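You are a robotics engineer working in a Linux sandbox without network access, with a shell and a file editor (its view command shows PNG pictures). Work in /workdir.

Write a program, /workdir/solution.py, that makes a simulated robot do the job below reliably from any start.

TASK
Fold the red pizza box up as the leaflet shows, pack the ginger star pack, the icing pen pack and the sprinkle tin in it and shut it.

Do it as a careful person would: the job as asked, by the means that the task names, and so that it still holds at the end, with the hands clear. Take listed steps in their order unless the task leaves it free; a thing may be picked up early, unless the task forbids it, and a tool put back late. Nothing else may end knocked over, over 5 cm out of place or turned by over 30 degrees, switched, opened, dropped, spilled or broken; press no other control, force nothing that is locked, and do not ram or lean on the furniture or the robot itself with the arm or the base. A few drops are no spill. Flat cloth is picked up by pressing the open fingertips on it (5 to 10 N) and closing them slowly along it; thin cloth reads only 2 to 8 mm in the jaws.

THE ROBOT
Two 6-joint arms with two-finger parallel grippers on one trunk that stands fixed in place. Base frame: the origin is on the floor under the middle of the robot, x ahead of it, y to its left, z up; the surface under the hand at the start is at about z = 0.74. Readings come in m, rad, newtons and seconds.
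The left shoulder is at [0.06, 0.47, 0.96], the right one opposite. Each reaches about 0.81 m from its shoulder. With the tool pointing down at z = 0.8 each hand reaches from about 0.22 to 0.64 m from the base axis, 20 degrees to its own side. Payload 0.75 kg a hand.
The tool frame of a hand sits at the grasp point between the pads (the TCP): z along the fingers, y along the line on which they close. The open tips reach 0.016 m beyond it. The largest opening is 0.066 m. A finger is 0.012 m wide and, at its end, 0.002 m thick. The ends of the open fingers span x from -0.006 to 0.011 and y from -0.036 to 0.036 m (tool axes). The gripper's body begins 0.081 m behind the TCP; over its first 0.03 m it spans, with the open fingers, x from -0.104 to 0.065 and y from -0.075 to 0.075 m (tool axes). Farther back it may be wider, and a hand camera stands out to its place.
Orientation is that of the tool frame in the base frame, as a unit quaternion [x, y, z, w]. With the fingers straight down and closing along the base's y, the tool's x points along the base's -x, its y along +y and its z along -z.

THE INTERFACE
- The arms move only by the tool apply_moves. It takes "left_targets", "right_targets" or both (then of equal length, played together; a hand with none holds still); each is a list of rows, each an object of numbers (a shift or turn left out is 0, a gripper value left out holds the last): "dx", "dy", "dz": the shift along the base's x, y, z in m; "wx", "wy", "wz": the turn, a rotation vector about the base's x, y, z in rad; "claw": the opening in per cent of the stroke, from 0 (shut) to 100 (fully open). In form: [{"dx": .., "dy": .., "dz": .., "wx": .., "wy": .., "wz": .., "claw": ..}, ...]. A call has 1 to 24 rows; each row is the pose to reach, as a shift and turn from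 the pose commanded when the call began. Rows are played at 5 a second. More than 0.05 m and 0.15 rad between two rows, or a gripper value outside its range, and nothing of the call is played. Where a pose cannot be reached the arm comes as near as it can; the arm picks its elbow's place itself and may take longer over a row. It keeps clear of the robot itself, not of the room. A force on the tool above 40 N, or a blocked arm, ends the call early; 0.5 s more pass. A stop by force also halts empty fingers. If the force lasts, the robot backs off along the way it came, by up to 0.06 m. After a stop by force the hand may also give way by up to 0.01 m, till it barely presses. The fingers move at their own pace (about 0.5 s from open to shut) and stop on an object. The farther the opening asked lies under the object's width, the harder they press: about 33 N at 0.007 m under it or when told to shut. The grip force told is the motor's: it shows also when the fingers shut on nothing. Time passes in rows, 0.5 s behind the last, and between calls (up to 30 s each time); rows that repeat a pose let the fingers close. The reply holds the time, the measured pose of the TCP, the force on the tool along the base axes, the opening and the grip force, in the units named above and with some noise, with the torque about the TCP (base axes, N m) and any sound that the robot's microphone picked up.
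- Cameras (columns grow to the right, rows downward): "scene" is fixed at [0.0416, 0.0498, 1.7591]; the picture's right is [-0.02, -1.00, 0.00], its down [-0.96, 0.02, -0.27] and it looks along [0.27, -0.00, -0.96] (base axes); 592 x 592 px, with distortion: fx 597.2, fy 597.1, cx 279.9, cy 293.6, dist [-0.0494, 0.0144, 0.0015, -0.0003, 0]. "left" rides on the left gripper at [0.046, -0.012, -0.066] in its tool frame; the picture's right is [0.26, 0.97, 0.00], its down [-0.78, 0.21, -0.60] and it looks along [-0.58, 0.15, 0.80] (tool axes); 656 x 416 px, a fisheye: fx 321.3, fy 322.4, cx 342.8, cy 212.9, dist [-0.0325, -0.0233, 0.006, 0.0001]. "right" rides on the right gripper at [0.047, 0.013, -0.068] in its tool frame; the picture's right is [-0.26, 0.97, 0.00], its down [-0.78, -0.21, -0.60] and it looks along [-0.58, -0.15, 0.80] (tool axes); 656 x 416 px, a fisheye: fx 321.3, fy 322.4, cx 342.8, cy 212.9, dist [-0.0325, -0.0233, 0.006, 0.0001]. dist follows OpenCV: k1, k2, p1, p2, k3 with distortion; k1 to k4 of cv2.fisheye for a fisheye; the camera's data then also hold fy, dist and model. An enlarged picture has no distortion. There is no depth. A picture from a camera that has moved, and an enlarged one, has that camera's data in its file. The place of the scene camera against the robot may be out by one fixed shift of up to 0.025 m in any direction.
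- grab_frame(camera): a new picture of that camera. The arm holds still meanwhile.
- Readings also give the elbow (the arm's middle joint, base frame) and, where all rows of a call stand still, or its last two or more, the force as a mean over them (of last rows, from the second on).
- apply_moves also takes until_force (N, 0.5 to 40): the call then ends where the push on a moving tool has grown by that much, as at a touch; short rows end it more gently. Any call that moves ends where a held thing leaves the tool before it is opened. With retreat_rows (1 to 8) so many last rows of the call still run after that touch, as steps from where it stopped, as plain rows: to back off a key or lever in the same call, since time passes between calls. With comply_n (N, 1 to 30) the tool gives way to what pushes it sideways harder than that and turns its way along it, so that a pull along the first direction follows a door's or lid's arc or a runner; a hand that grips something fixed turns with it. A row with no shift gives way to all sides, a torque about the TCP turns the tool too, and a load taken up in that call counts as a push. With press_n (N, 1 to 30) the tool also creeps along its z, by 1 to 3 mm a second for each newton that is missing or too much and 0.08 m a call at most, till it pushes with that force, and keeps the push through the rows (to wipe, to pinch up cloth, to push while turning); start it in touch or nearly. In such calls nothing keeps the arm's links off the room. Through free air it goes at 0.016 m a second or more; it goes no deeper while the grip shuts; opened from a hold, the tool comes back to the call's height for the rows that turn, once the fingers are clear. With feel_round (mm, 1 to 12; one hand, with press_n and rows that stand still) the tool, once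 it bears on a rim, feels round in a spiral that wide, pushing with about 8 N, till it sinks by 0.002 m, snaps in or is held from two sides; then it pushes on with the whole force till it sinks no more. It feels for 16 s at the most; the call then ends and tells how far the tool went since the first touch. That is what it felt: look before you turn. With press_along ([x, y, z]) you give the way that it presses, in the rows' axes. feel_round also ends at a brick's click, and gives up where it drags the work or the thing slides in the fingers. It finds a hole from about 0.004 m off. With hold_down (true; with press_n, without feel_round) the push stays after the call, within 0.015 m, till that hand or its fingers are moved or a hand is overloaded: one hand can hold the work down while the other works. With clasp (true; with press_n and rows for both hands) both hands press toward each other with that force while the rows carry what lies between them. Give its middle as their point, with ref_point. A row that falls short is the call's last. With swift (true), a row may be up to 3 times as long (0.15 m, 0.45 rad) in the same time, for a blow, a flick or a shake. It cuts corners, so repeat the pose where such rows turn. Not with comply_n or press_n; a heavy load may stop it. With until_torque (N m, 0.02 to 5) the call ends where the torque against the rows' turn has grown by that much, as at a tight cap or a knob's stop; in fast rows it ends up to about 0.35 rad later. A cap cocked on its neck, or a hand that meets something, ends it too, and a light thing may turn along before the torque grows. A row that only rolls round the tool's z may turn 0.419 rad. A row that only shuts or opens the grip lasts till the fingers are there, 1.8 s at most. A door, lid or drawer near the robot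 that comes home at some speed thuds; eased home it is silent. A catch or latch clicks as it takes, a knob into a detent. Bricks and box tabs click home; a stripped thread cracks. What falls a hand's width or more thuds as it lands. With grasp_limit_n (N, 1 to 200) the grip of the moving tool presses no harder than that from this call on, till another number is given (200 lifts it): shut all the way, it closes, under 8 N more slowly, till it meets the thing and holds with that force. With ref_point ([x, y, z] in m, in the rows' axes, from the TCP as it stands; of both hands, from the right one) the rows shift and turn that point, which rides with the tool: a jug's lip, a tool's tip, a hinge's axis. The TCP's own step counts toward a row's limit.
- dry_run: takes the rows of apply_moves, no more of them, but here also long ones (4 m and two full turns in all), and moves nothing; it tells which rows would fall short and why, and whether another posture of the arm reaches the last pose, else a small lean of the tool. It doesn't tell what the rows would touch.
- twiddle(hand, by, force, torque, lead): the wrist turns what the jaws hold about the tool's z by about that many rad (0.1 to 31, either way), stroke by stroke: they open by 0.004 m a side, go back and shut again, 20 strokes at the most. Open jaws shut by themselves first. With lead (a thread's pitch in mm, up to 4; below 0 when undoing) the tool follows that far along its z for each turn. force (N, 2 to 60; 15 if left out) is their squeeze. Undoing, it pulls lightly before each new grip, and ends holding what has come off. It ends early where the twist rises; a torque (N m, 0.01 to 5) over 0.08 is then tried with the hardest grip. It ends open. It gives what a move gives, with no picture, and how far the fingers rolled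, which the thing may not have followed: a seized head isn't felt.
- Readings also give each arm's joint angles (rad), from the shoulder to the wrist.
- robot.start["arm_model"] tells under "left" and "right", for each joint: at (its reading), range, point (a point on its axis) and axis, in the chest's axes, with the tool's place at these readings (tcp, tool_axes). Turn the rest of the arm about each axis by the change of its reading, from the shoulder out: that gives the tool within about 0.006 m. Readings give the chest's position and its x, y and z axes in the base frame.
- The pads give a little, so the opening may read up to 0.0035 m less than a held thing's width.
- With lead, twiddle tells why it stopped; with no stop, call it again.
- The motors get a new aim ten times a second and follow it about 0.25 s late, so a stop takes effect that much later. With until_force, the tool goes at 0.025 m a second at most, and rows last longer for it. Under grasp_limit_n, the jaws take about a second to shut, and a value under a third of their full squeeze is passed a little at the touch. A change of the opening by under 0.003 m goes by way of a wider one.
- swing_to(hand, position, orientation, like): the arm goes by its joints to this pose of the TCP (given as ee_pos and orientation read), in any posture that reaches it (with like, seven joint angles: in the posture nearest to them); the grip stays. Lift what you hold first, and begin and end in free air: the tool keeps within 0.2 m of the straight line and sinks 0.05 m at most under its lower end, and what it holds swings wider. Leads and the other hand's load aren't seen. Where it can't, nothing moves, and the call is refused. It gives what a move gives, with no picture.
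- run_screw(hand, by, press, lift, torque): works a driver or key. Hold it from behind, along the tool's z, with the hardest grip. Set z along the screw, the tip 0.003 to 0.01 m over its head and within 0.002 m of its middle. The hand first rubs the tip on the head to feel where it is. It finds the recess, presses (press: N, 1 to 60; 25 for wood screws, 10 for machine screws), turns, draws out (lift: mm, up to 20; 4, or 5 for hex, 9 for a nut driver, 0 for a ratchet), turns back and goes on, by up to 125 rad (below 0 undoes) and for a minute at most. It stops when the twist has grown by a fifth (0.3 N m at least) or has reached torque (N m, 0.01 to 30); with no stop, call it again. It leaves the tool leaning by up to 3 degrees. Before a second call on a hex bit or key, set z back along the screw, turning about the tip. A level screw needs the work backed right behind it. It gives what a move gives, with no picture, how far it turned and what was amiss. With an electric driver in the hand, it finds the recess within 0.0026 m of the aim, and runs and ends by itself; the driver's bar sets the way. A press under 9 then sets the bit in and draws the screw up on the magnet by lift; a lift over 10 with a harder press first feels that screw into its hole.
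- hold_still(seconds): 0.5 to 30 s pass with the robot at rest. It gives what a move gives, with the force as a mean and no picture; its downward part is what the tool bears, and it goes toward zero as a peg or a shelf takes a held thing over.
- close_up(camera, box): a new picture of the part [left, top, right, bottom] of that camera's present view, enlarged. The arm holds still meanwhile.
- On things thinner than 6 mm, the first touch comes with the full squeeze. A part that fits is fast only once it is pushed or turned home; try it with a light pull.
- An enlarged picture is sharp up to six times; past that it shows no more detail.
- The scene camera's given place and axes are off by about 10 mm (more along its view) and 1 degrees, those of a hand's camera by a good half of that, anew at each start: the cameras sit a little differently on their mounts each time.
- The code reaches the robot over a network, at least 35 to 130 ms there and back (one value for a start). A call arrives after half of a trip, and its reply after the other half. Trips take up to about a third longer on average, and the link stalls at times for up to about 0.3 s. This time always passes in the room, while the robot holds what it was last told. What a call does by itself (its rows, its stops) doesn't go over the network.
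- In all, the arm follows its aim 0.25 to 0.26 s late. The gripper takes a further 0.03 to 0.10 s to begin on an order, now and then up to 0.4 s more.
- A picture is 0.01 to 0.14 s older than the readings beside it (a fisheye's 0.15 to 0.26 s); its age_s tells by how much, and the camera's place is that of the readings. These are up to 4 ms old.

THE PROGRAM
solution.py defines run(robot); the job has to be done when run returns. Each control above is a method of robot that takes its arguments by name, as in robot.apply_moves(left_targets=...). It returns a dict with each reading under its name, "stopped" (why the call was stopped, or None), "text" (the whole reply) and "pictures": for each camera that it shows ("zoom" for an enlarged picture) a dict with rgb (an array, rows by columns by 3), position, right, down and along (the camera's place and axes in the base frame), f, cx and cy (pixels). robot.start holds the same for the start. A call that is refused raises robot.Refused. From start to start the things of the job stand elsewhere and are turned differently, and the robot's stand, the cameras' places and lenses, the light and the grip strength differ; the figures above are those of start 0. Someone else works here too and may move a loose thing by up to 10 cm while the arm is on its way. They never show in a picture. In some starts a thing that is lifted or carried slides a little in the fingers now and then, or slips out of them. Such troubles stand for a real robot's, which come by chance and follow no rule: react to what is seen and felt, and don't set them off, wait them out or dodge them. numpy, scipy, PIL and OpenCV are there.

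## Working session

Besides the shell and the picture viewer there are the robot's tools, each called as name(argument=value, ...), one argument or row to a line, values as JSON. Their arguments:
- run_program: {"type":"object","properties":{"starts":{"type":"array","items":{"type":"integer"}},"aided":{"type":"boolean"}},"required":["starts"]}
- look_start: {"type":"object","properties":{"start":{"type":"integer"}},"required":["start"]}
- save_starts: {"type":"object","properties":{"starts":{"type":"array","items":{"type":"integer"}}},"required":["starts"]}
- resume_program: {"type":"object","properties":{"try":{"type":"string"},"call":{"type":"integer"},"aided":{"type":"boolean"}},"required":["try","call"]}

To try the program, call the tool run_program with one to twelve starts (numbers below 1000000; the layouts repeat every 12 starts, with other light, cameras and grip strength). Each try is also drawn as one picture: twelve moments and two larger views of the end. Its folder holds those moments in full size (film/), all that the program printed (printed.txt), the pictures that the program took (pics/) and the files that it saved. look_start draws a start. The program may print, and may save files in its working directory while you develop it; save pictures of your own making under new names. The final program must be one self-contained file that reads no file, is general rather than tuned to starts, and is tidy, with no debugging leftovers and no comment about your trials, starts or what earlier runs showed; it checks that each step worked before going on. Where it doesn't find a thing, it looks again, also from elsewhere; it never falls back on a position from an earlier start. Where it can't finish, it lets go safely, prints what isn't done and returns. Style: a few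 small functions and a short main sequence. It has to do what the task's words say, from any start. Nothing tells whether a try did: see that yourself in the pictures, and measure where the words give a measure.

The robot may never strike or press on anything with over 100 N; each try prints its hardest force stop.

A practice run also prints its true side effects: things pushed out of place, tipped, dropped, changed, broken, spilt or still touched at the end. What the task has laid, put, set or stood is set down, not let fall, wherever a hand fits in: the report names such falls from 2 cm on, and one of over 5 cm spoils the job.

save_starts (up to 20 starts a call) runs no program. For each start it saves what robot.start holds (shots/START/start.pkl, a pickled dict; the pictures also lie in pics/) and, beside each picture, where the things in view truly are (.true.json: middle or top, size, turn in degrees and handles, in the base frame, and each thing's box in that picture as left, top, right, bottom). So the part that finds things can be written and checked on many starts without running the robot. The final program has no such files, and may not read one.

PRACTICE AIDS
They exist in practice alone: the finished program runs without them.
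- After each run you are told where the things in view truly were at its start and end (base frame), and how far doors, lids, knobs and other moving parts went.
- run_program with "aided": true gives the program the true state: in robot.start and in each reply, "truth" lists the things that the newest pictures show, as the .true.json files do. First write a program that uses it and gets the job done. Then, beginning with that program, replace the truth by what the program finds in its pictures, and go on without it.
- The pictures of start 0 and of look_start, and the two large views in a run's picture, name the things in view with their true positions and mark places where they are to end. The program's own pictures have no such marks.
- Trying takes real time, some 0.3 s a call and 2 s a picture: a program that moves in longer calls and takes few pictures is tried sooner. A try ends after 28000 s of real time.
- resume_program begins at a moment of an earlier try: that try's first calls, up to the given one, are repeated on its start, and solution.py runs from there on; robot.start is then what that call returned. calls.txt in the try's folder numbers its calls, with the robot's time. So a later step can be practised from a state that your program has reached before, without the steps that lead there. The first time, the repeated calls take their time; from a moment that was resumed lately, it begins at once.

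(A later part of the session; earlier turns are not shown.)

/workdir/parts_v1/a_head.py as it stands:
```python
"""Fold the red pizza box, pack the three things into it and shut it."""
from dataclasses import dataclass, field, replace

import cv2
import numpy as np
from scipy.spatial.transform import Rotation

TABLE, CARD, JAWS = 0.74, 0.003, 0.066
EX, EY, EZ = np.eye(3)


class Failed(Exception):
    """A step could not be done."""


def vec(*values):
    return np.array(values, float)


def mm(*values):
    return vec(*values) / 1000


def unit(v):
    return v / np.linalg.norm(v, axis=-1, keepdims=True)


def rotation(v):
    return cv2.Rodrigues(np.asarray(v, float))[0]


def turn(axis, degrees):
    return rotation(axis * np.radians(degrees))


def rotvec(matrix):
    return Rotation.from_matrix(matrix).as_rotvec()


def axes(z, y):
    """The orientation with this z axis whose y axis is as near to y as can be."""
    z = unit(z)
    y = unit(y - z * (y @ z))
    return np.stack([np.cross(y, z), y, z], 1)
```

```bash
cd /workdir; cat parts/a_head.py parts/b_arm.py parts/c_box.py
```

```text
"""Fold the red pizza box, pack the three things into it and shut it."""
import re
from dataclasses import dataclass, field, replace

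import cv2
import numpy as np
from scipy.spatial.transform import Rotation

TABLE, CARD, JAWS = 0.74, 0.003, 0.066
EX, EY, EZ = np.eye(3)


class Failed(Exception):
    """A step could not be done."""


def vec(*values):
    return np.array(values, float)


def mm(*values):
    return vec(*values) / 1000


def unit(v):
    return v / np.linalg.norm(v, axis=-1, keepdims=True)


def rotation(v):
    return cv2.Rodrigues(np.asarray(v, float))[0]


def turn(axis, degrees):
    return rotation(axis * np.radians(degrees))


def rotvec(matrix):
    return Rotation.from_matrix(matrix).as_rotvec()


def axes(z, y):
    """The orientation with this z axis whose y axis is as near to y as can be."""
    z = unit(z)
    y = unit(y - z * (y @ z))
    return np.stack([np.cross(y, z), y, z], 1)


# ---------------------------------------------------------------- the arms

UPPER_ARM, FOREARM, HAND = vec(0.05955, 0, 0.3), 0.3, 0.2
JOINT_LOW, JOINT_HIGH = vec(-2.0, -1.2, 0.5, -2.4, 0.2, -3.0), vec(2.0, 1.17, 2.8, 2.4, 2.1, 3.0)
JOINT_SLACK = vec(5.3, 11, 8.5, 3, 3, 4.7) / 1000
JOINT_STIFFNESS = vec(100, 240, 240, 30, 70, 15)
TIP = mm(3.7, 0, 17)
BODY = np.array([[(-25, -78, -111), (25, 78, -81)], [(-110, -27, -130), (25, 27, -81)], [(25, -35, -111), (68, 35, -60)],
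                 [(-35, -35, -240), (35, 35, -111)], [(-25, -27, -81), (25, 27, -50)], [(-13, -15, -50), (16, 15, -18)]]) / 1000
CORNERS = np.mgrid[:2, :2, :2].reshape(3, -1).T
LATTICE = np.mgrid[:4, :4, :4].reshape(3, -1).T / 3


def forward(q):
    """TCP, tool axes and joint axes (points, directions), from the shoulder."""
    base = rotation(EZ * q[0])
    elbow = base @ rotation(EY * q[1]) @ UPPER_ARM
    fore = base @ rotation(EY * (q[1] + q[2]))
    wrist = elbow + FOREARM * fore[:, 2]
    rolled = fore @ rotation(EZ * q[3])
    tool = rolled @ rotation(EY * q[4]) @ rotation(EZ * q[5])
    points = np.array([EZ * 0, EZ * 0, elbow, wrist, wrist, wrist])
    directions = np.array([EZ, base[:, 1], base[:, 1], fore[:, 2], rolled[:, 1], tool[:, 2]])
    return wrist + HAND * tool[:, 2], tool, points, directions


def inverse(tcp, tool):
    """Joint angles for a TCP pose given from the shoulder, or None."""
    wrist, upper = tcp - HAND * tool[:, 2], np.linalg.norm(UPPER_ARM)
    cosine = (wrist @ wrist - upper ** 2 - FOREARM ** 2) / (2 * upper * FOREARM)
    if abs(cosine) >= 1:
        return None
    bend, crook = np.arccos(cosine), np.arctan2(UPPER_ARM[0], UPPER_ARM[2])
    swing = np.arctan2(wrist[1], wrist[0])
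    lift = np.arctan2(np.hypot(*wrist[:2]), wrist[2]) - np.arctan2(FOREARM * np.sin(bend), upper + FOREARM * cosine)
    rest = (rotation(EZ * swing) @ rotation(EY * (lift + bend))).T @ tool
    return vec(swing, lift - crook, bend + crook, np.arctan2(rest[1, 2], rest[0, 2]),
               np.arccos(np.clip(rest[2, 2], -1, 1)), np.arctan2(rest[2, 1], -rest[2, 0]))


@dataclass
class Aim:
    """A pose of the hand: `point` is the fingertip on the tool's +y or -y side (finger = 1, -1)
    or the middle between the tips (0), and `push` is the force to exert there."""
    point: np.ndarray
    tool: np.ndarray
    gap: float = JAWS
    finger: int = 0
    push: np.ndarray = field(default_factory=lambda: np.zeros(3))
    squeeze: float = 0.0
    rows: int = 1

    def tip(self, finger=0):
        return self.point + self.tool[:, 1] * (finger - self.finger) * self.gap / 2

    def blocks(self):
        """The hand without its fingertips, as blocks along the tool's axes from the middle between the tips."""
        blocks = BODY - TIP
        blocks[-2:, :, 1] += vec(-0.5, 0.5) * self.gap
        return blocks

    def hull(self, spread=CORNERS):
        low, high = self.blocks()[:, :, None].transpose(1, 0, 2, 3)
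        return self.tip() + (low + (high - low) * spread).reshape(-1, 3) @ self.tool.T

    def distance(self, points):
        low, high = self.blocks()[:, :, None].transpose(1, 0, 2, 3)
        local = (points - self.tip()) @ self.tool
        return np.maximum(low - local, local - high).max(-1).min(initial=1)

    def shifted(self, by, **changes):
        return replace(self, point=self.point + by, **changes)


def between(start, end):
    """The aims, one a row, that lead from one aim to another. The jaws go in steps of over 3 mm."""
    point, twist = start.tip(end.finger), rotvec(end.tool @ start.tool.T)
    need = max(np.linalg.norm(end.point - point) / 0.025, np.linalg.norm(twist) / 0.09)
    rows = max(end.rows, int(np.ceil(need + np.linalg.norm(end.push - start.push) / 12)))
    steps = max(int(abs(end.gap - end.squeeze - start.gap + start.squeeze) / 0.0033), 1)
    times = np.arange(1, rows + 1) / rows
    return [Aim(point + (end.point - point) * t, rotation(twist * t) @ start.tool,
                start.gap + (end.gap - start.gap) * jaws, end.finger, start.push + (end.push - start.push) * t,
                start.squeeze + (end.squeeze - start.squeeze) * jaws)
            for t, jaws in zip(times, np.round(times * steps) / steps)]


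class Arm:
    """One arm with its camera. `error` holds the joints' offsets and the shifts and turns of
    the shoulder and of the camera's mount."""

    def __init__(self, robot, name):
        self.robot, self.name, self.side = robot, name, 1 if name == "left" else -1
        self.shoulder = vec(0.06, 0.47 * self.side, 0.96)
        self.error, self.mask, self.obstacles = np.zeros(18), None, np.zeros((0, 3))
        self.reading, picture = robot.start, robot.start["pictures"][name]
        tcp, tool = self.read_pose()
        self.mount = tool.T @ (picture["position"] - tcp), tool.T @ picture_axes(picture)
        self.restart()
        self.command = self.command_for(self.aim)

    def read_pose(self):
        return vec(*self.reading[self.name + "_ee_pos"]), \
            Rotation.from_quat(self.reading[self.name + "_orientation"]).as_matrix()

    def read_joints(self):
        tcp, tool = self.read_pose()
        q = inverse(tcp - self.shoulder, tool)
        if q is None:
            q = vec(*self.reading[self.name + "_joint angles"])[[0, 1, 3, 4, 5, 6]]
            q[[0, 3, 5]] *= -self.side
        return q

    def gap(self):
        return self.reading[self.name + "_grip_width"]

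    def grip(self):
        return self.reading[self.name + "_gripper_force"]

    def true_pose(self, q, error=None):
        error = self.error if error is None else error
        tcp, tool = forward(q + error[:6])[:2]
        lean = rotation(error[9:12])
        return self.shoulder + error[6:9] + lean @ tcp, lean @ tool

    def camera(self, q, error=None):
        error = self.error if error is None else error
        tcp, tool = self.true_pose(q, error)
        return tcp + tool @ (self.mount[0] + error[12:15]), tool @ rotation(error[15:]) @ self.mount[1]

    def now(self):
        tcp, tool = self.true_pose(self.read_joints())
        return Aim(tcp + tool @ TIP, tool, min(self.gap(), JAWS))

    def joints(self, aim):
        """The joint readings at which the hand truly is at this aim, or None."""
        back = rotation(-self.error[9:12])
        q = inverse(back @ (aim.tip() - aim.tool @ TIP - self.shoulder - self.error[6:9]), back @ aim.tool)
        return None if q is None else q - self.error[:6]

    def comfort(self, *aims, avoid=np.zeros((0, 3)), floor=-9):
        """How well the aims keep off the joints' ends, the table, the robot's plate, the obstacles and
        the points to avoid (1 is ample). The reckoning ends once it is below `floor`."""
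        worst, last = 1.2, None
        for aim in aims:
            q = self.joints(aim)
            if q is None or last is not None and np.abs(q - last).max() > 2:
                return -9
            worst, last = min(worst, np.min([q - JOINT_LOW, JOINT_HIGH - q]) / 0.3), q
        for aim in aims:
            if worst < floor:
                break
            hull = aim.hull()
            room = [np.min(hull[:, 2]) - TABLE, np.maximum(hull[:, 0] - 0.19, hull[:, 2] - 0.84).min(),
                    aim.distance(self.obstacles), aim.distance(avoid)]
            worst = min(worst, min(room) / 0.015)
        return worst

    def restart(self):
        """Take the measured pose as the commanded one, as the robot does after a stop."""
        self.command, self.aim = self.read_pose(), self.now()
        self.q, self.lead = self.read_joints(), np.zeros(6)

    def command_for(self, aim):
        """The pose to command: ahead of the joints by their friction and their give under weight and push."""
        tcp, _, points, directions = forward(self.q)
        torque = np.cross(directions, aim.point - self.shoulder - points) @ aim.push
        for place, weight, joints in ((points[2], 7.5, 2), (points[3], 5.8, 3), (tcp, 1.4, 6)):
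            torque[:joints] += weight * np.cross(directions, place - points)[:joints, 2]
        tcp, tool = forward(self.q + self.lead + torque / JOINT_STIFFNESS)[:2]
        return tcp + self.shoulder, tool

    def advance(self, aim):
        q = self.joints(aim)
        if q is None:
            raise Failed(f"the {self.name} arm cannot reach {aim.point.round(3)}")
        self.lead = np.clip(self.lead + 6 * (q - self.q), -JOINT_SLACK, JOINT_SLACK)
        self.aim, self.q = aim, q
        self.command = self.command_for(aim)

    def move(self, *aims, press=0, carrying=False, **options):
        """Pass through the aims, pressing down with this force. False if the robot stopped on the way;
        card that slips from the jaws counts as a stop only while carrying."""
        if press:
            options.update(press_n=press, press_along=[0, 0, -1])
        path = [step for start, end in zip((self.aim,) + aims, aims) for step in between(start, end)]
        while path:
            rows, (start, start_tool) = [], self.command
            for aim in path[:24]:
                self.advance(aim)
                (tcp, tool), claw = self.command, np.clip(100 * (aim.gap - aim.squeeze) / JAWS, 0, 100)
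                values = [*(tcp - start), *rotvec(tool @ start_tool.T), claw]
                rows.append(dict(zip(("dx", "dy", "dz", "wx", "wy", "wz", "claw"), map(float, values))))
            try:
                self.reading = self.robot.apply_moves(**{self.name + "_targets": rows}, **options)
            except self.robot.Refused:
                self.reading = self.robot.hold_still(seconds=0.5)
                self.restart()
                return False
            slip = re.search(r"row (\d+).*left the tool", self.reading["stopped"] or "")
            if self.reading["stopped"] or any("out of reach" in key for key in self.reading):
                self.restart()
                if carrying or not slip:
                    return False
            path = path[int(slip[1]) if slip else 24:]
            if slip and path:
                path = between(self.aim, path[0]) + path[1:]
        return True

    def settle(self, aim, tolerance=0.001):
        """Go to an aim in free air and trim away what the soft joints leave over. False if something is in the way."""
        trimmed = np.zeros(6)
        for _ in range(5):
            if not self.move(aim):
                return False
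            miss, off = np.clip(self.q - self.read_joints(), -0.04, 0.04), np.linalg.norm(self.now().point - aim.tip())
            self.trim(aim, miss)
            trimmed += miss
            if off < tolerance and np.abs(miss).max() < 6 * tolerance:
                break
            self.lead = np.where(np.abs(miss) > 0.001, np.sign(miss) * JOINT_SLACK, self.lead)
        if off > tolerance + 0.003:
            self.trim(aim, -np.clip(trimmed, -0.06, 0.06))
        return off <= tolerance + 0.003

    def trim(self, aim, miss):
        self.q = self.q - miss
        self.command = self.command_for(aim)

    def insist(self, aim, most):
        """Push harder, up to this force, till the hand has got to the aim."""
        way, force = unit(aim.push), np.linalg.norm(aim.push)
        while self.move(replace(aim, push=way * force, rows=3)):
            lag = (aim.tip() - self.now().point) @ way
            NOTE("insist %.0f" % force)
            if lag < 0.0015 or force >= most:
                return True
            force = min(force + np.clip(1200 * lag, 2, 6), most)
        return False

    def travel(self, aim, height, tolerance=0.001):
        """Go to the aim by the joints, with the whole hand at least at this height on the way."""
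        def raised(a):
            lowest = min(a.hull()[:, 2].min(), a.tip(1)[2], a.tip(-1)[2])
            return a.shifted(EZ * max(height - lowest, 0), push=EZ * 0, squeeze=a.squeeze, rows=1)

        start, end = raised(self.aim), raised(aim)
        first, last = self.joints(start), self.joints(end)
        if first is None or last is None:
            raise Failed(f"the {self.name} arm finds no way to {aim.point.round(3)}")
        count, way = int(np.abs(last - first).max() / 0.15) + 1, [start]
        for t in np.arange(1, count) / count:
            tcp, tool = self.true_pose(first + (last - first) * t)
            way.append(raised(replace(end, point=tcp + tool @ TIP, tool=tool, finger=0)))
        return self.move(*way, end) and self.settle(aim, tolerance)

    def park(self, height=TABLE + 0.15):
        aim = Aim(vec(0.3, 0.4 * self.side, 0.98), axes(-EZ, EY))
        if np.linalg.norm(self.aim.tip() - aim.point) > 0.02:
            self.travel(aim, height, 0.05)

    def stances(self, target, leans):
        """Orientations of the tool that lean away from the shoulder by these angles, the least first."""
        out = unit((target - self.shoulder) * vec(1, 1, 0))
        for lean in leans:
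            for heading in (0, -45, 45) if lean else (0,):
                pointing = turn(turn(EZ, heading) @ np.cross(out, EZ), lean) @ -EZ
                yield from (axes(pointing, turn(EZ, roll) @ out) for roll in range(0, 360, 45))

    def look(self):
        picture = self.robot.grab_frame(camera=self.name)["pictures"][self.name]
        return View(picture, self, self.read_joints())


def choose(options, avoid=np.zeros((0, 3)), enough=0.8):
    """The first of the options (arm, aims, ...) that is comfortable enough, or else the best, and its comfort."""
    best, most = None, -8
    for option in options:
        comfort = option[0].comfort(*option[1], avoid=avoid, floor=most)
        if comfort > most + 0.05:
            best, most = option, comfort
        if most >= enough:
            break
    return best, most

# ---------------------------------------------------------------- the box
# Blank coordinates in mm: x across the box, y toward its front wall, the origin in the middle of its floor.

class Panel:
    """A convex piece of card that turns about a crease of its parent."""

    def __init__(self, parent, corners, pivot=(0, 0), axis=(0, 0)):
        self.parent, self.pivot, self.axis = parent, mm(*pivot, 0), vec(*axis, 0)
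        self.corners = np.array([mm(x, y, 0) for x, y in corners])
        sides = np.roll(self.corners, -1, 0) - self.corners
        outward = unit(np.cross(sides, EZ))
        outward *= np.sign(outward[0] @ (self.corners[0] - self.corners.mean(0)))
        self.planes = np.vstack([EZ, -EZ, outward])
        self.offsets = np.r_[CARD / 2, CARD / 2, (outward * self.corners).sum(1)]
        rim = [(corner + side * (i + 0.5) / count, out) for corner, side, out in zip(self.corners, sides, outward)
               for count in [int(np.linalg.norm(side) / 0.004)] for i in range(count)]
        self.rim, self.rim_normals = np.array(rim).transpose(1, 0, 2)


def cut_blank():
    def across(*half):
        return list(half) + [(-x, y) for x, y in half[::-1]]

    panels = {
        "floor": Panel(None, across((81.5, 86.6), (81.5, -86.5))),
        "front": Panel("floor", across((83, 139.5), (83, 94), (81.5, 86.6)), (0, 86.6), (1, 0)),
        "top": Panel("front", across((78.6, 146.6), (79, 139.5)), (0, 139.5), (1, 0)),
        "inner": Panel("top", across((75.2, 196.3), (78.6, 146.6)), (0, 146.6), (1, 0)),
        "back": Panel("floor", across((81.5, -86.5), (81.5, -139.5)), (0, -86.5), (-1, 0)),
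        "lid": Panel("back", across((77.3, -139.5), (77.3, -302.7)), (0, -139.5), (-1, 0)),
        "flap": Panel("lid", across((72, -302.7), (60, -347)), (0, -302.7), (-1, 0))}
    for s in (1, -1):
        def own(*corners):
            return [(s * x, y) for x, y in corners]

        side = ("side", s)
        panels[side] = Panel("floor", own((81.5, 83.2), (134.7, 83.2), (134.7, -83.2), (81.5, -83.2)),
                             (81.5 * s, 0), (0, -s))
        for e in (1, -1):
            ear = own((84.3, 83.2 * e), (84.3, 142.3 * e), (122.5, 142.3 * e), (132.8, 122 * e), (132.8, 83.2 * e))
            panels["ear", s, e] = Panel(side, ear, (0, 83.2 * e), (e, 0))
        wing = own((77.3, -146.5), (85, -148.5), (94.5, -155), (101.5, -162.5), (112, -178.5), (121.3, -195),
                   (121.3, -277.5), (77.3, -296))
        panels["wing", s] = Panel("lid", wing, (77.3 * s, 0), (0, -s))
        panels["tab", s] = Panel("inner", own((27, 196.3), (30, 199.6), (60.7, 199.6), (63.3, 196.3)))
    return panels


PANELS = cut_blank()


@dataclass
class Box:
    """Where the floor lies (x, y, yaw) and how far each crease is folded (degrees)."""
    pose: np.ndarray
    angles: dict = field(default_factory=dict)

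    def frames(self):
        """For each panel, the turn and shift from blank coordinates to the base frame."""
        out = {"floor": (rotation(EZ * self.pose[2]), vec(*self.pose[:2], TABLE + CARD / 2))}
        for name, panel in list(PANELS.items())[1:]:
            spin, shift = out[panel.parent]
            fold = turn(panel.axis, self.angles.get(name, 0))
            out[name] = spin @ fold, shift + spin @ (panel.pivot - fold @ panel.pivot)
        return out

    def bent(self, angles):
        return Box(self.pose, {**self.angles, **angles})

    def rims(self):
        """Points on the rims of the panels that stand up from the table."""
        points = np.vstack([PANELS[name].rim[::3] @ spin.T + shift for name, (spin, shift) in self.frames().items()])
        return points[points[:, 2] > TABLE + 0.01]

    def way(self, x, y, z=0):
        return rotation(EZ * self.pose[2]) @ vec(x, y, z)

    def at(self, x, y, z=0):
        """The point x, y mm from the floor's middle and z mm over the table."""
        return vec(*self.pose[:2], TABLE) + self.way(x, y, z) / 1000


def cast(frames, eye, points):
    """For the rays from the eye through the points: the first panel met (-1 for none) and whether on a red face."""
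    nearest, which, face = np.full(len(points), np.inf), np.full(len(points), -1), np.zeros(len(points), bool)
    for index, (name, panel) in enumerate(PANELS.items()):
        spin, shift = frames[name]
        planes = panel.planes @ spin.T
        rate = (points - eye) @ planes.T + 1e-12
        reach = (panel.offsets - planes @ (eye - shift)) / rate
        entries = np.where(rate < 0, reach, -np.inf)
        entry = entries.max(1)
        hit = (entry < np.where(rate > 0, reach, np.inf).min(1)) & (entry > 0) & (entry < nearest)
        nearest[hit], which[hit], face[hit] = entry[hit], index, entries.argmax(1)[hit] < 2
    return which, face
```

```bash
cd /workdir; cat parts/d_see.py parts/e_calibrate.py parts/f_fold.py
```

```text
# ---------------------------------------------------------------- seeing

def picture_axes(picture):
    left, _, right = np.linalg.svd(np.array([picture["right"], picture["down"], picture["along"]], float).T)
    return left @ right


def sample(image, pixels):
    flat = pixels.reshape(-1, 1, 2).astype(np.float32)
    parts = [cv2.remap(image, flat[i:i + 30000], None, cv2.INTER_LINEAR) for i in range(0, len(flat), 30000)]
    return np.concatenate(parts).reshape(pixels.shape[:-1] + image.shape[2:])


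class View:
    """A picture of a hand's fisheye camera and the joint readings at which it was taken."""

    def __init__(self, picture, arm, q):
        self.arm, self.q, self.rgb = arm, q, np.asarray(picture["rgb"])
        self.focal, self.centre = vec(picture["f"], picture["fy"]), vec(picture["cx"], picture["cy"])
        self.lens = np.r_[np.asarray(picture["dist"], float)[3::-1], 1]
        smooth = cv2.GaussianBlur(self.rgb.astype(np.float32), (0, 0), 0.7)
        self.redness = smooth @ vec(1, -2, 1).astype(np.float32) / (smooth.sum(-1) + 20)

    def camera(self):
        return self.arm.camera(self.q)

    def project(self, points, camera=None):
        eye, spin = camera or self.camera()
        local = (points - eye) @ spin
        off = np.hypot(local[..., 0], local[..., 1]) + 1e-9
        angle = np.minimum(np.arctan2(off, local[..., 2]), 1.5)
        return self.centre + self.focal * local[..., :2] * (angle * np.polyval(self.lens, angle ** 2) / off)[..., None]

    def sees(self, pixels):
        return sample(self.arm.mask, pixels) > 0.99

    def normals(self, points, along, outward, camera=None):
        """Pixels of edge points, their outward normals in the picture, and pixels per metre outward."""
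        pixels = self.project(points, camera)
        tangent = self.project(points + along * 1e-4, camera) - pixels + 1e-12
        normals = unit(tangent @ np.array([[0, 1], [-1, 0]]))
        scale = ((self.project(points + outward * 1e-4, camera) - pixels) * normals).sum(1) / 1e-4
        return pixels, normals * np.where(scale < 0, -1, 1)[:, None], np.abs(scale) + 1e-6


def find_steps(image, pixels, normals, reach):
    """Where the image drops most steeply along each normal, and by how much."""
    offsets = np.arange(-reach - 1.5, reach + 1.6, 0.5)
    profile = sample(image, pixels[:, None] + normals[:, None] * offsets[:, None])
    drop = profile[:, :-4] - profile[:, 4:]
    best, each = drop[:, 1:-1].argmax(1) + 1, np.arange(len(pixels))
    before, peak, after = (drop[each, best + k] for k in (-1, 0, 1))
    shift = np.clip((after - before) / (2 * np.maximum(2 * peak - before - after, 1e-6)), -1, 1)
    return pixels + normals * (offsets[best + 2] + shift / 2)[:, None], peak


class Edges:
    """The rims of the box that a view should show as red against not red, and where it does show them."""

    def __init__(self, view, box, reach):
        self.view, self.pieces = view, []
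        frames, eye = box.frames(), view.camera()[0]
        local, owner, points, along, outward = [], [], [], [], []
        for index, (name, panel) in enumerate(PANELS.items()):
            spin, shift = frames[name]
            local.append(panel.rim + EZ * np.sign(spin[:, 2] @ (eye - spin @ panel.rim[0] - shift)) * CARD / 2)
            owner.append(np.full(len(panel.rim), index))
            points.append(local[-1] @ spin.T + shift)
            outward.append(panel.rim_normals @ spin.T)
            along.append(np.cross(outward[-1], spin[:, 2]))
        local, owner, points, along, outward = map(np.concatenate, (local, owner, points, along, outward))
        pixels, normals, scale = view.normals(points, along, outward)
        step = outward * (2 / scale)[:, None]
        which, face = cast(frames, eye, points - step)
        shown = (which == owner) & face & ~cast(frames, eye, points + step)[1] & view.sees(pixels)
        found, drop = find_steps(view.redness, pixels, normals, reach)
        good = shown & (drop > 0.05) & view.sees(found)
        self.expected = np.bincount(owner[shown], minlength=len(PANELS))
        self.local, self.owner, self.found, self.normals = local[good], owner[good], found[good], normals[good]

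    def misses(self, frames, camera):
        """How many pixels each rim point lies from the edge found for it."""
        spins, shifts = (np.array(part)[self.owner] for part in zip(*frames.values()))
        points = np.einsum("nij,nj->ni", spins, self.local) + shifts
        return ((self.view.project(points, camera) - self.found) * self.normals).sum(1)


def fit(misses, x, expected, spread, noise):
    """Least squares that gives little weight to misses far beyond the noise, with a prior on x."""
    for _ in range(5):
        now = misses(x)
        slopes = np.array([misses(x + step) - now for step in np.diag(spread * 1e-3)]) * 1e3
        weighted = slopes / (noise ** 2 + now ** 2)
        x = x - spread * np.linalg.solve(weighted @ slopes.T + np.eye(len(x)), weighted @ now + (x - expected) / spread)
    return x


# ---------------------------------------------------------------- finding the blank and calibrating the arms

ERROR_SPREAD = np.r_[[0.02] * 3, [0.04] * 3, [0.006] * 3, [0.012] * 3, [0.006] * 3, [0.008] * 3]
CELL = 0.004
GROUND = np.stack(np.broadcast_arrays(np.arange(0.05, 0.9, CELL)[:, None], np.arange(-0.9, 0.7, CELL), TABLE), -1)


def finger_outline(s):
    """Points, tangents and outward directions of the outline of an open finger's end, in tool axes."""
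    lines = [((8.5, 34.5, 16), (13.8, 44.8, -9), (1, 1, 0)), ((8.5, 33, 16), (-1.1, 32.9, 15.7), (0, -1, 1)),
             ((-1.1, 32.9, 15.7), (-13.3, 36, -19.3), (-1, 0, 0))]
    rows = [(a + (b - a) * t, unit(b - a), out) for a, b, out in np.array(lines) * vec(1, s, 1) / 1000
            for t in np.linspace(0.15, 0.9, 10)]
    return np.array(rows).transpose(1, 0, 2)


def mounted(arm, error):
    return arm.mount[0] + error[12:15], rotation(error[15:]) @ arm.mount[1]


def find_fingers(arm, views):
    """Mask the fingers, which stay dark in all views, and return the misfit of their outline as a function."""
    view, value = views[0], np.max([v.rgb.max(-1) for v in views], 0).astype(np.float32)
    dark = -np.log(cv2.GaussianBlur(value, (0, 0), 0.7) + 40)
    free = (value > 0.5 * np.percentile(value, 70)).astype(np.uint8)
    arm.mask = cv2.erode(free, np.ones((9, 9)), borderValue=0).astype(np.float32)
    shifts, found, normals = np.mgrid[-60:61:2, -60:61:2].reshape(2, -1).T[:, None], [], []
    for s in (1, -1):
        pixels, out, _ = view.normals(*finger_outline(s), mounted(arm, np.zeros(18)))
        steps = sample(dark, pixels - 3 * out + shifts) - sample(dark, pixels + 3 * out + shifts)
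        found.append(find_steps(dark, pixels + shifts[np.clip(steps, -0.3, 0.3).mean(1).argmax()], out, 8)[0])
        normals.append(out)
    points = np.vstack([finger_outline(s)[0] for s in (1, -1)])
    return lambda error: ((view.project(points, mounted(arm, error)) - np.vstack(found)) * np.vstack(normals)).sum(1)


def locate_blank(views):
    """Match the flat blank's shape to the red on the table."""
    evidence = np.zeros(GROUND.shape[:2], np.float32)
    for view in views:
        pixels = view.project(GROUND)
        evidence += view.sees(pixels) * np.where(sample(view.redness, pixels) > 0.15, 1, -1)
    evidence, best = np.pad(np.sign(evidence), 100), (0, None)
    for yaw in np.radians(np.arange(-180, 180, 3)):
        shape = np.zeros((201, 201), np.uint8)
        for panel in PANELS.values():
            corners = (panel.corners @ rotation(EZ * yaw).T)[:, 1::-1] / CELL + 100
            cv2.fillPoly(shape, [np.round(corners).astype(np.int32)], 1)
        pattern = 2.0 * shape - cv2.dilate(shape, np.ones((13, 13)))
        score = cv2.matchTemplate(evidence, pattern.astype(np.float32), cv2.TM_CCORR) / np.abs(pattern).sum()
        if score.max() > best[0]:
            best = score.max(), Box(vec(*GROUND[np.unravel_index(score.argmax(), score.shape)][:2], yaw))
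    return best[1] if best[0] > 0.5 else None


def fit_arm(arm, views, box, reaches, box_spread):
    """Find the arm's errors and the flat blank's place that explain all views. Returns the median miss in pixels."""
    fingers, first = find_fingers(arm, views), box.pose.copy()

    def misses(x):
        frames = Box(x[18:]).frames()
        return np.concatenate([e.misses(frames, arm.camera(e.view.q, x[:18])) for e in edges] + [fingers(x[:18])] * 3)

    for reach in reaches:
        edges, noise = [Edges(view, box, reach) for view in views], max(reach / 4, 1)
        x = fit(misses, np.r_[arm.error, box.pose], np.r_[np.zeros(18), first],
                np.r_[ERROR_SPREAD, box_spread * vec(1, 1, 3)], noise)
        arm.error, box.pose = x[:18], x[18:]
    return np.median(np.abs(misses(x)))


def glance(arm, target, heading, lean, distance):
    """The aim from which the camera sees the target. The heading of its gaze (degrees) and the tool's lean
    (outward, sideways) count from the line between shoulder and target."""
    out = unit((target - arm.shoulder) * vec(1, 1, 0))
    tool = axes(lean[0] * out + lean[1] * np.cross(EZ, out) - EZ, turn(EZ, 90 + heading) @ out)
    return Aim(target + tool @ (TIP - arm.mount[0] - distance * vec(-0.4, 0, 0.92)), tool)


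def survey(arm):
    """Look over the table from high up until the blank is found."""
    views = []
    for y, lean in ((0.12, 0.4), (0.28, 0.1), (0.42, -0.2)):
        arm.travel(Aim(vec(0.3, y * arm.side, 1.06), axes(vec(-0.2, -lean * arm.side, -1), EY)), 0, 0.01)
        views.append(arm.look())
        find_fingers(arm, views)
        box = len(views) > 1 and locate_blank(views)
        if box:
            return box, views
    raise Failed("the flat box was not found")


def calibrate(arm, box, views, box_spread):
    """Look at the flat blank in many postures and fit the arm's errors to it."""
    fit_arm(arm, views, box, (40, 25, 12, 6), 4 * box_spread)
    for y, heading, lean, distance in CALIBRATION_LOOKS:
        aim = glance(arm, box.at(0, y if arm.side < 0 else 30 - 0.7 * y), -heading * arm.side, (lean[0], lean[1] * arm.side), distance)
        if arm.comfort(aim) > 0.3 and arm.travel(aim, TABLE + 0.08, 0.01):
            views.append(arm.look())
    if fit_arm(arm, views, box, (25, 12, 6, 3, 3), box_spread) > 0.8:
        raise Failed(f"the {arm.name} arm could not be calibrated")


CALIBRATION_LOOKS = [(-160, 0, (0, 0), 0.32), (-160, 60, (0.2, 0.4), 0.28), (-120, 100, (0, -0.3), 0.3),
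                     (-60, 60, (0.4, 0), 0.28), (60, 50, (0.3, 0), 0.3), (60, 0, (0.6, -0.4), 0.3),
                     (0, -50, (0.5, 0.4), 0.3), (-100, -90, (0.2, 0), 0.28), (-160, -40, (0, -0.4), 0.26),
                     (-100, 20, (0, 0), 0.24)]



# ---------------------------------------------------------------- folding with one hand

PAD_SLOPE, CLAW_STEP, HOLD, LEAN, DRAW = 0.09, 0.0034, 18, 42, 0.015
FLAPS = {"inner": (49.7, (0,)), "flap": (44.3, (0, 30, -30)), **{("side", s): (53.2, (0, -30, 30, -60, 60)) for s in (1, -1)},
         **{("wing", s): (44, (-236, -260, -212)) for s in (1, -1)}}


def overfold(rest):
    """How far a crease must be folded to spring back to this angle."""
    return 13 + rest / 0.6


class Flap:
    """A flap and the hand that folds it. The inner fingertip holds the card down `back` metres inside the
    crease, the hand leans about that tip, and the outer finger moves the flap."""

    def __init__(self, arms, box, name):
        panel, (length, places) = PANELS[name], FLAPS[name]
        self.name, self.angle, self.length = name, box.angles.get(name, 0), length / 1000
        self.out, self.width, self.back = box.way(*np.cross(EZ, panel.axis)), self.underside(self.angle).real.max(), 0.007
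        options = []
        for along in places:
            self.origin = box.at(*(panel.pivot * 1000 + np.abs(panel.axis) * along + EZ * CARD * 1000))
            for self.finger in (1, -1):
                aims = [self.aim(lean, 0.055) for lean in (-3, 10, 25, LEAN)]
                options += [(arm, aims, self.origin, self.finger) for arm in arms]
        option, self.comfort = choose(options, box.bent({name: 0}).rims())
        if option is None:
            raise Failed(f"the {name} is out of reach")
        self.arm, _, self.origin, self.finger = option

    def aim(self, lean, gap, push=0, **more):
        cos, sin = np.cos(np.radians(lean)), np.sin(np.radians(lean))
        tool = axes(sin * self.out - cos * EZ, -self.finger * (cos * self.out + sin * EZ))
        return Aim(self.origin - self.out * self.back, tool, gap, self.finger, -push * (EZ + 0.2 * self.out), **more)

    def underside(self, angle):
        """The flap's lower face at this angle, as complex numbers: outward from the crease, and up."""
        way = np.exp(1j * np.radians(angle))
        return np.linspace(0, self.length, 200) * way - 0.5j * CARD * (1 + way)

    def gap(self, angle, lean):
        """The opening at which the outer finger touches the flap at this angle."""
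        seen = (self.underside(angle) + self.back) * np.exp(-1j * np.radians(lean))
        return (seen.real - PAD_SLOPE * seen.imag)[seen.imag >= min(0, seen.imag.max())].max()

    def press(self, *aims):
        return self.arm.move(*aims, press=HOLD)

    def straddle(self, gap):
        """Come down with the outer finger clear of the flap's edge and press the inner one on the card."""
        above, height = self.aim(-3, gap).shifted(EZ * 0.005), self.underside(self.angle).imag.max() + 0.015
        need = self.back + self.width + 0.006 if height > 0.02 else gap
        clear = above.shifted(self.out * max(need - JAWS, 0), gap=min(max(need, gap + CLAW_STEP * (need > gap)), JAWS))
        self.arm.travel(clear.shifted(EZ * height), TABLE + max(height, 0.075), 0.01)
        landed = self.arm.move(clear, above) and self.arm.settle(above) and \
            self.arm.move(self.aim(-3, gap), self.aim(-3, gap, HOLD)) and self.press(self.aim(-3, gap, HOLD, rows=2))
        self.find_tip()
        return landed

    def find_tip(self):
        self.back = (self.origin - self.arm.now().tip(self.finger)) @ self.out

    def leave(self, *aims):
        last = replace(aims[-1] if aims else self.arm.aim, push=EZ * 0, rows=1)
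        for _ in range(3):
            if self.arm.move(*aims, last, last.shifted(0.03 * (EZ - last.tool[:, 2]))):
                break
            aims, last = (), self.arm.aim.shifted(EZ * 0.005, gap=JAWS, rows=3)

    def pinch(self):
        """Lift a low flap: squeeze it between its edge and the crease and lean the hand."""
        arm, low = self.arm, self.angle < 4
        self.back = 0.0055 if self.name == "inner" else 0.008 + 0.0001 * self.angle
        wide = min(self.gap(self.angle, -3) + (0.003 if low else 0.002), JAWS)
        going = self.straddle(wide)
        for squeeze in 0.0025 + wide - self.gap(self.angle, -3) + CLAW_STEP * np.arange(3):
            if going and arm.grip() < (8 if low else 4):
                going = self.press(replace(arm.aim, squeeze=max(squeeze, CLAW_STEP), rows=2))
                NOTE("closed", self)
        if not going:
            return self.leave()
        claw, first = arm.aim.gap - arm.aim.squeeze, arm.gap()
        self.find_tip()
        path = []
        for lean in np.linspace(-1, LEAN, 24):
            shrink = max(self.back, 0) * (np.cos(np.radians(self.angle)) - np.cos(np.radians(self.angle + 1.1 * lean + 3)))
            held = claw - CLAW_STEP * np.floor(shrink / CLAW_STEP + 0.45)
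            path.append(self.aim(lean, first - shrink, HOLD, squeeze=first - shrink - held).shifted(-self.out * DRAW * lean / LEAN))
        going = self.press(*path)
        NOTE("leant", self)
        self.find_tip()
        self.leave(*[self.aim(22, first, 12, squeeze=0.002, rows=4), self.aim(17, wide + 0.002, 3, rows=3)] * going)

    def bend(self, target, dwell=0):
        """Fold a raised flap over, as far toward the target as one stroke can, and hold it there so many seconds."""
        self.back = min(JAWS + 0.003 - self.width, 0.85 * self.length)
        wide, lean = min(self.back + self.width + 0.012, JAWS), 38
        if not self.straddle(wide):
            return self.leave()
        limit = lean + 80
        if self.back > 0.016:
            limit = lean + 90 + np.degrees(np.arcsin(self.back * np.cos(np.radians(lean + 5)) / self.length))
        upright = self.aim(-3, min(self.gap(min(target - 40, 72), -3), wide), HOLD, rows=6)
        leaning = self.aim(lean, self.gap(min(target, lean + 72), lean), HOLD, rows=10)
        over = self.aim(lean, self.gap(min(target, limit), lean), HOLD, rows=6)
        going = self.press(upright, leaning, over)
        NOTE(("over", round(limit)), self)
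        if going and dwell and limit > target:
            going = self.press(replace(over, rows=round(5 * dwell)))
            NOTE("dwelt", self)
        back = [replace(over, push=-EZ * 8, rows=2), replace(leaning, push=-EZ * 6, rows=6), self.aim(10, wide, 4, rows=5)]
        self.leave(*back * going)
```

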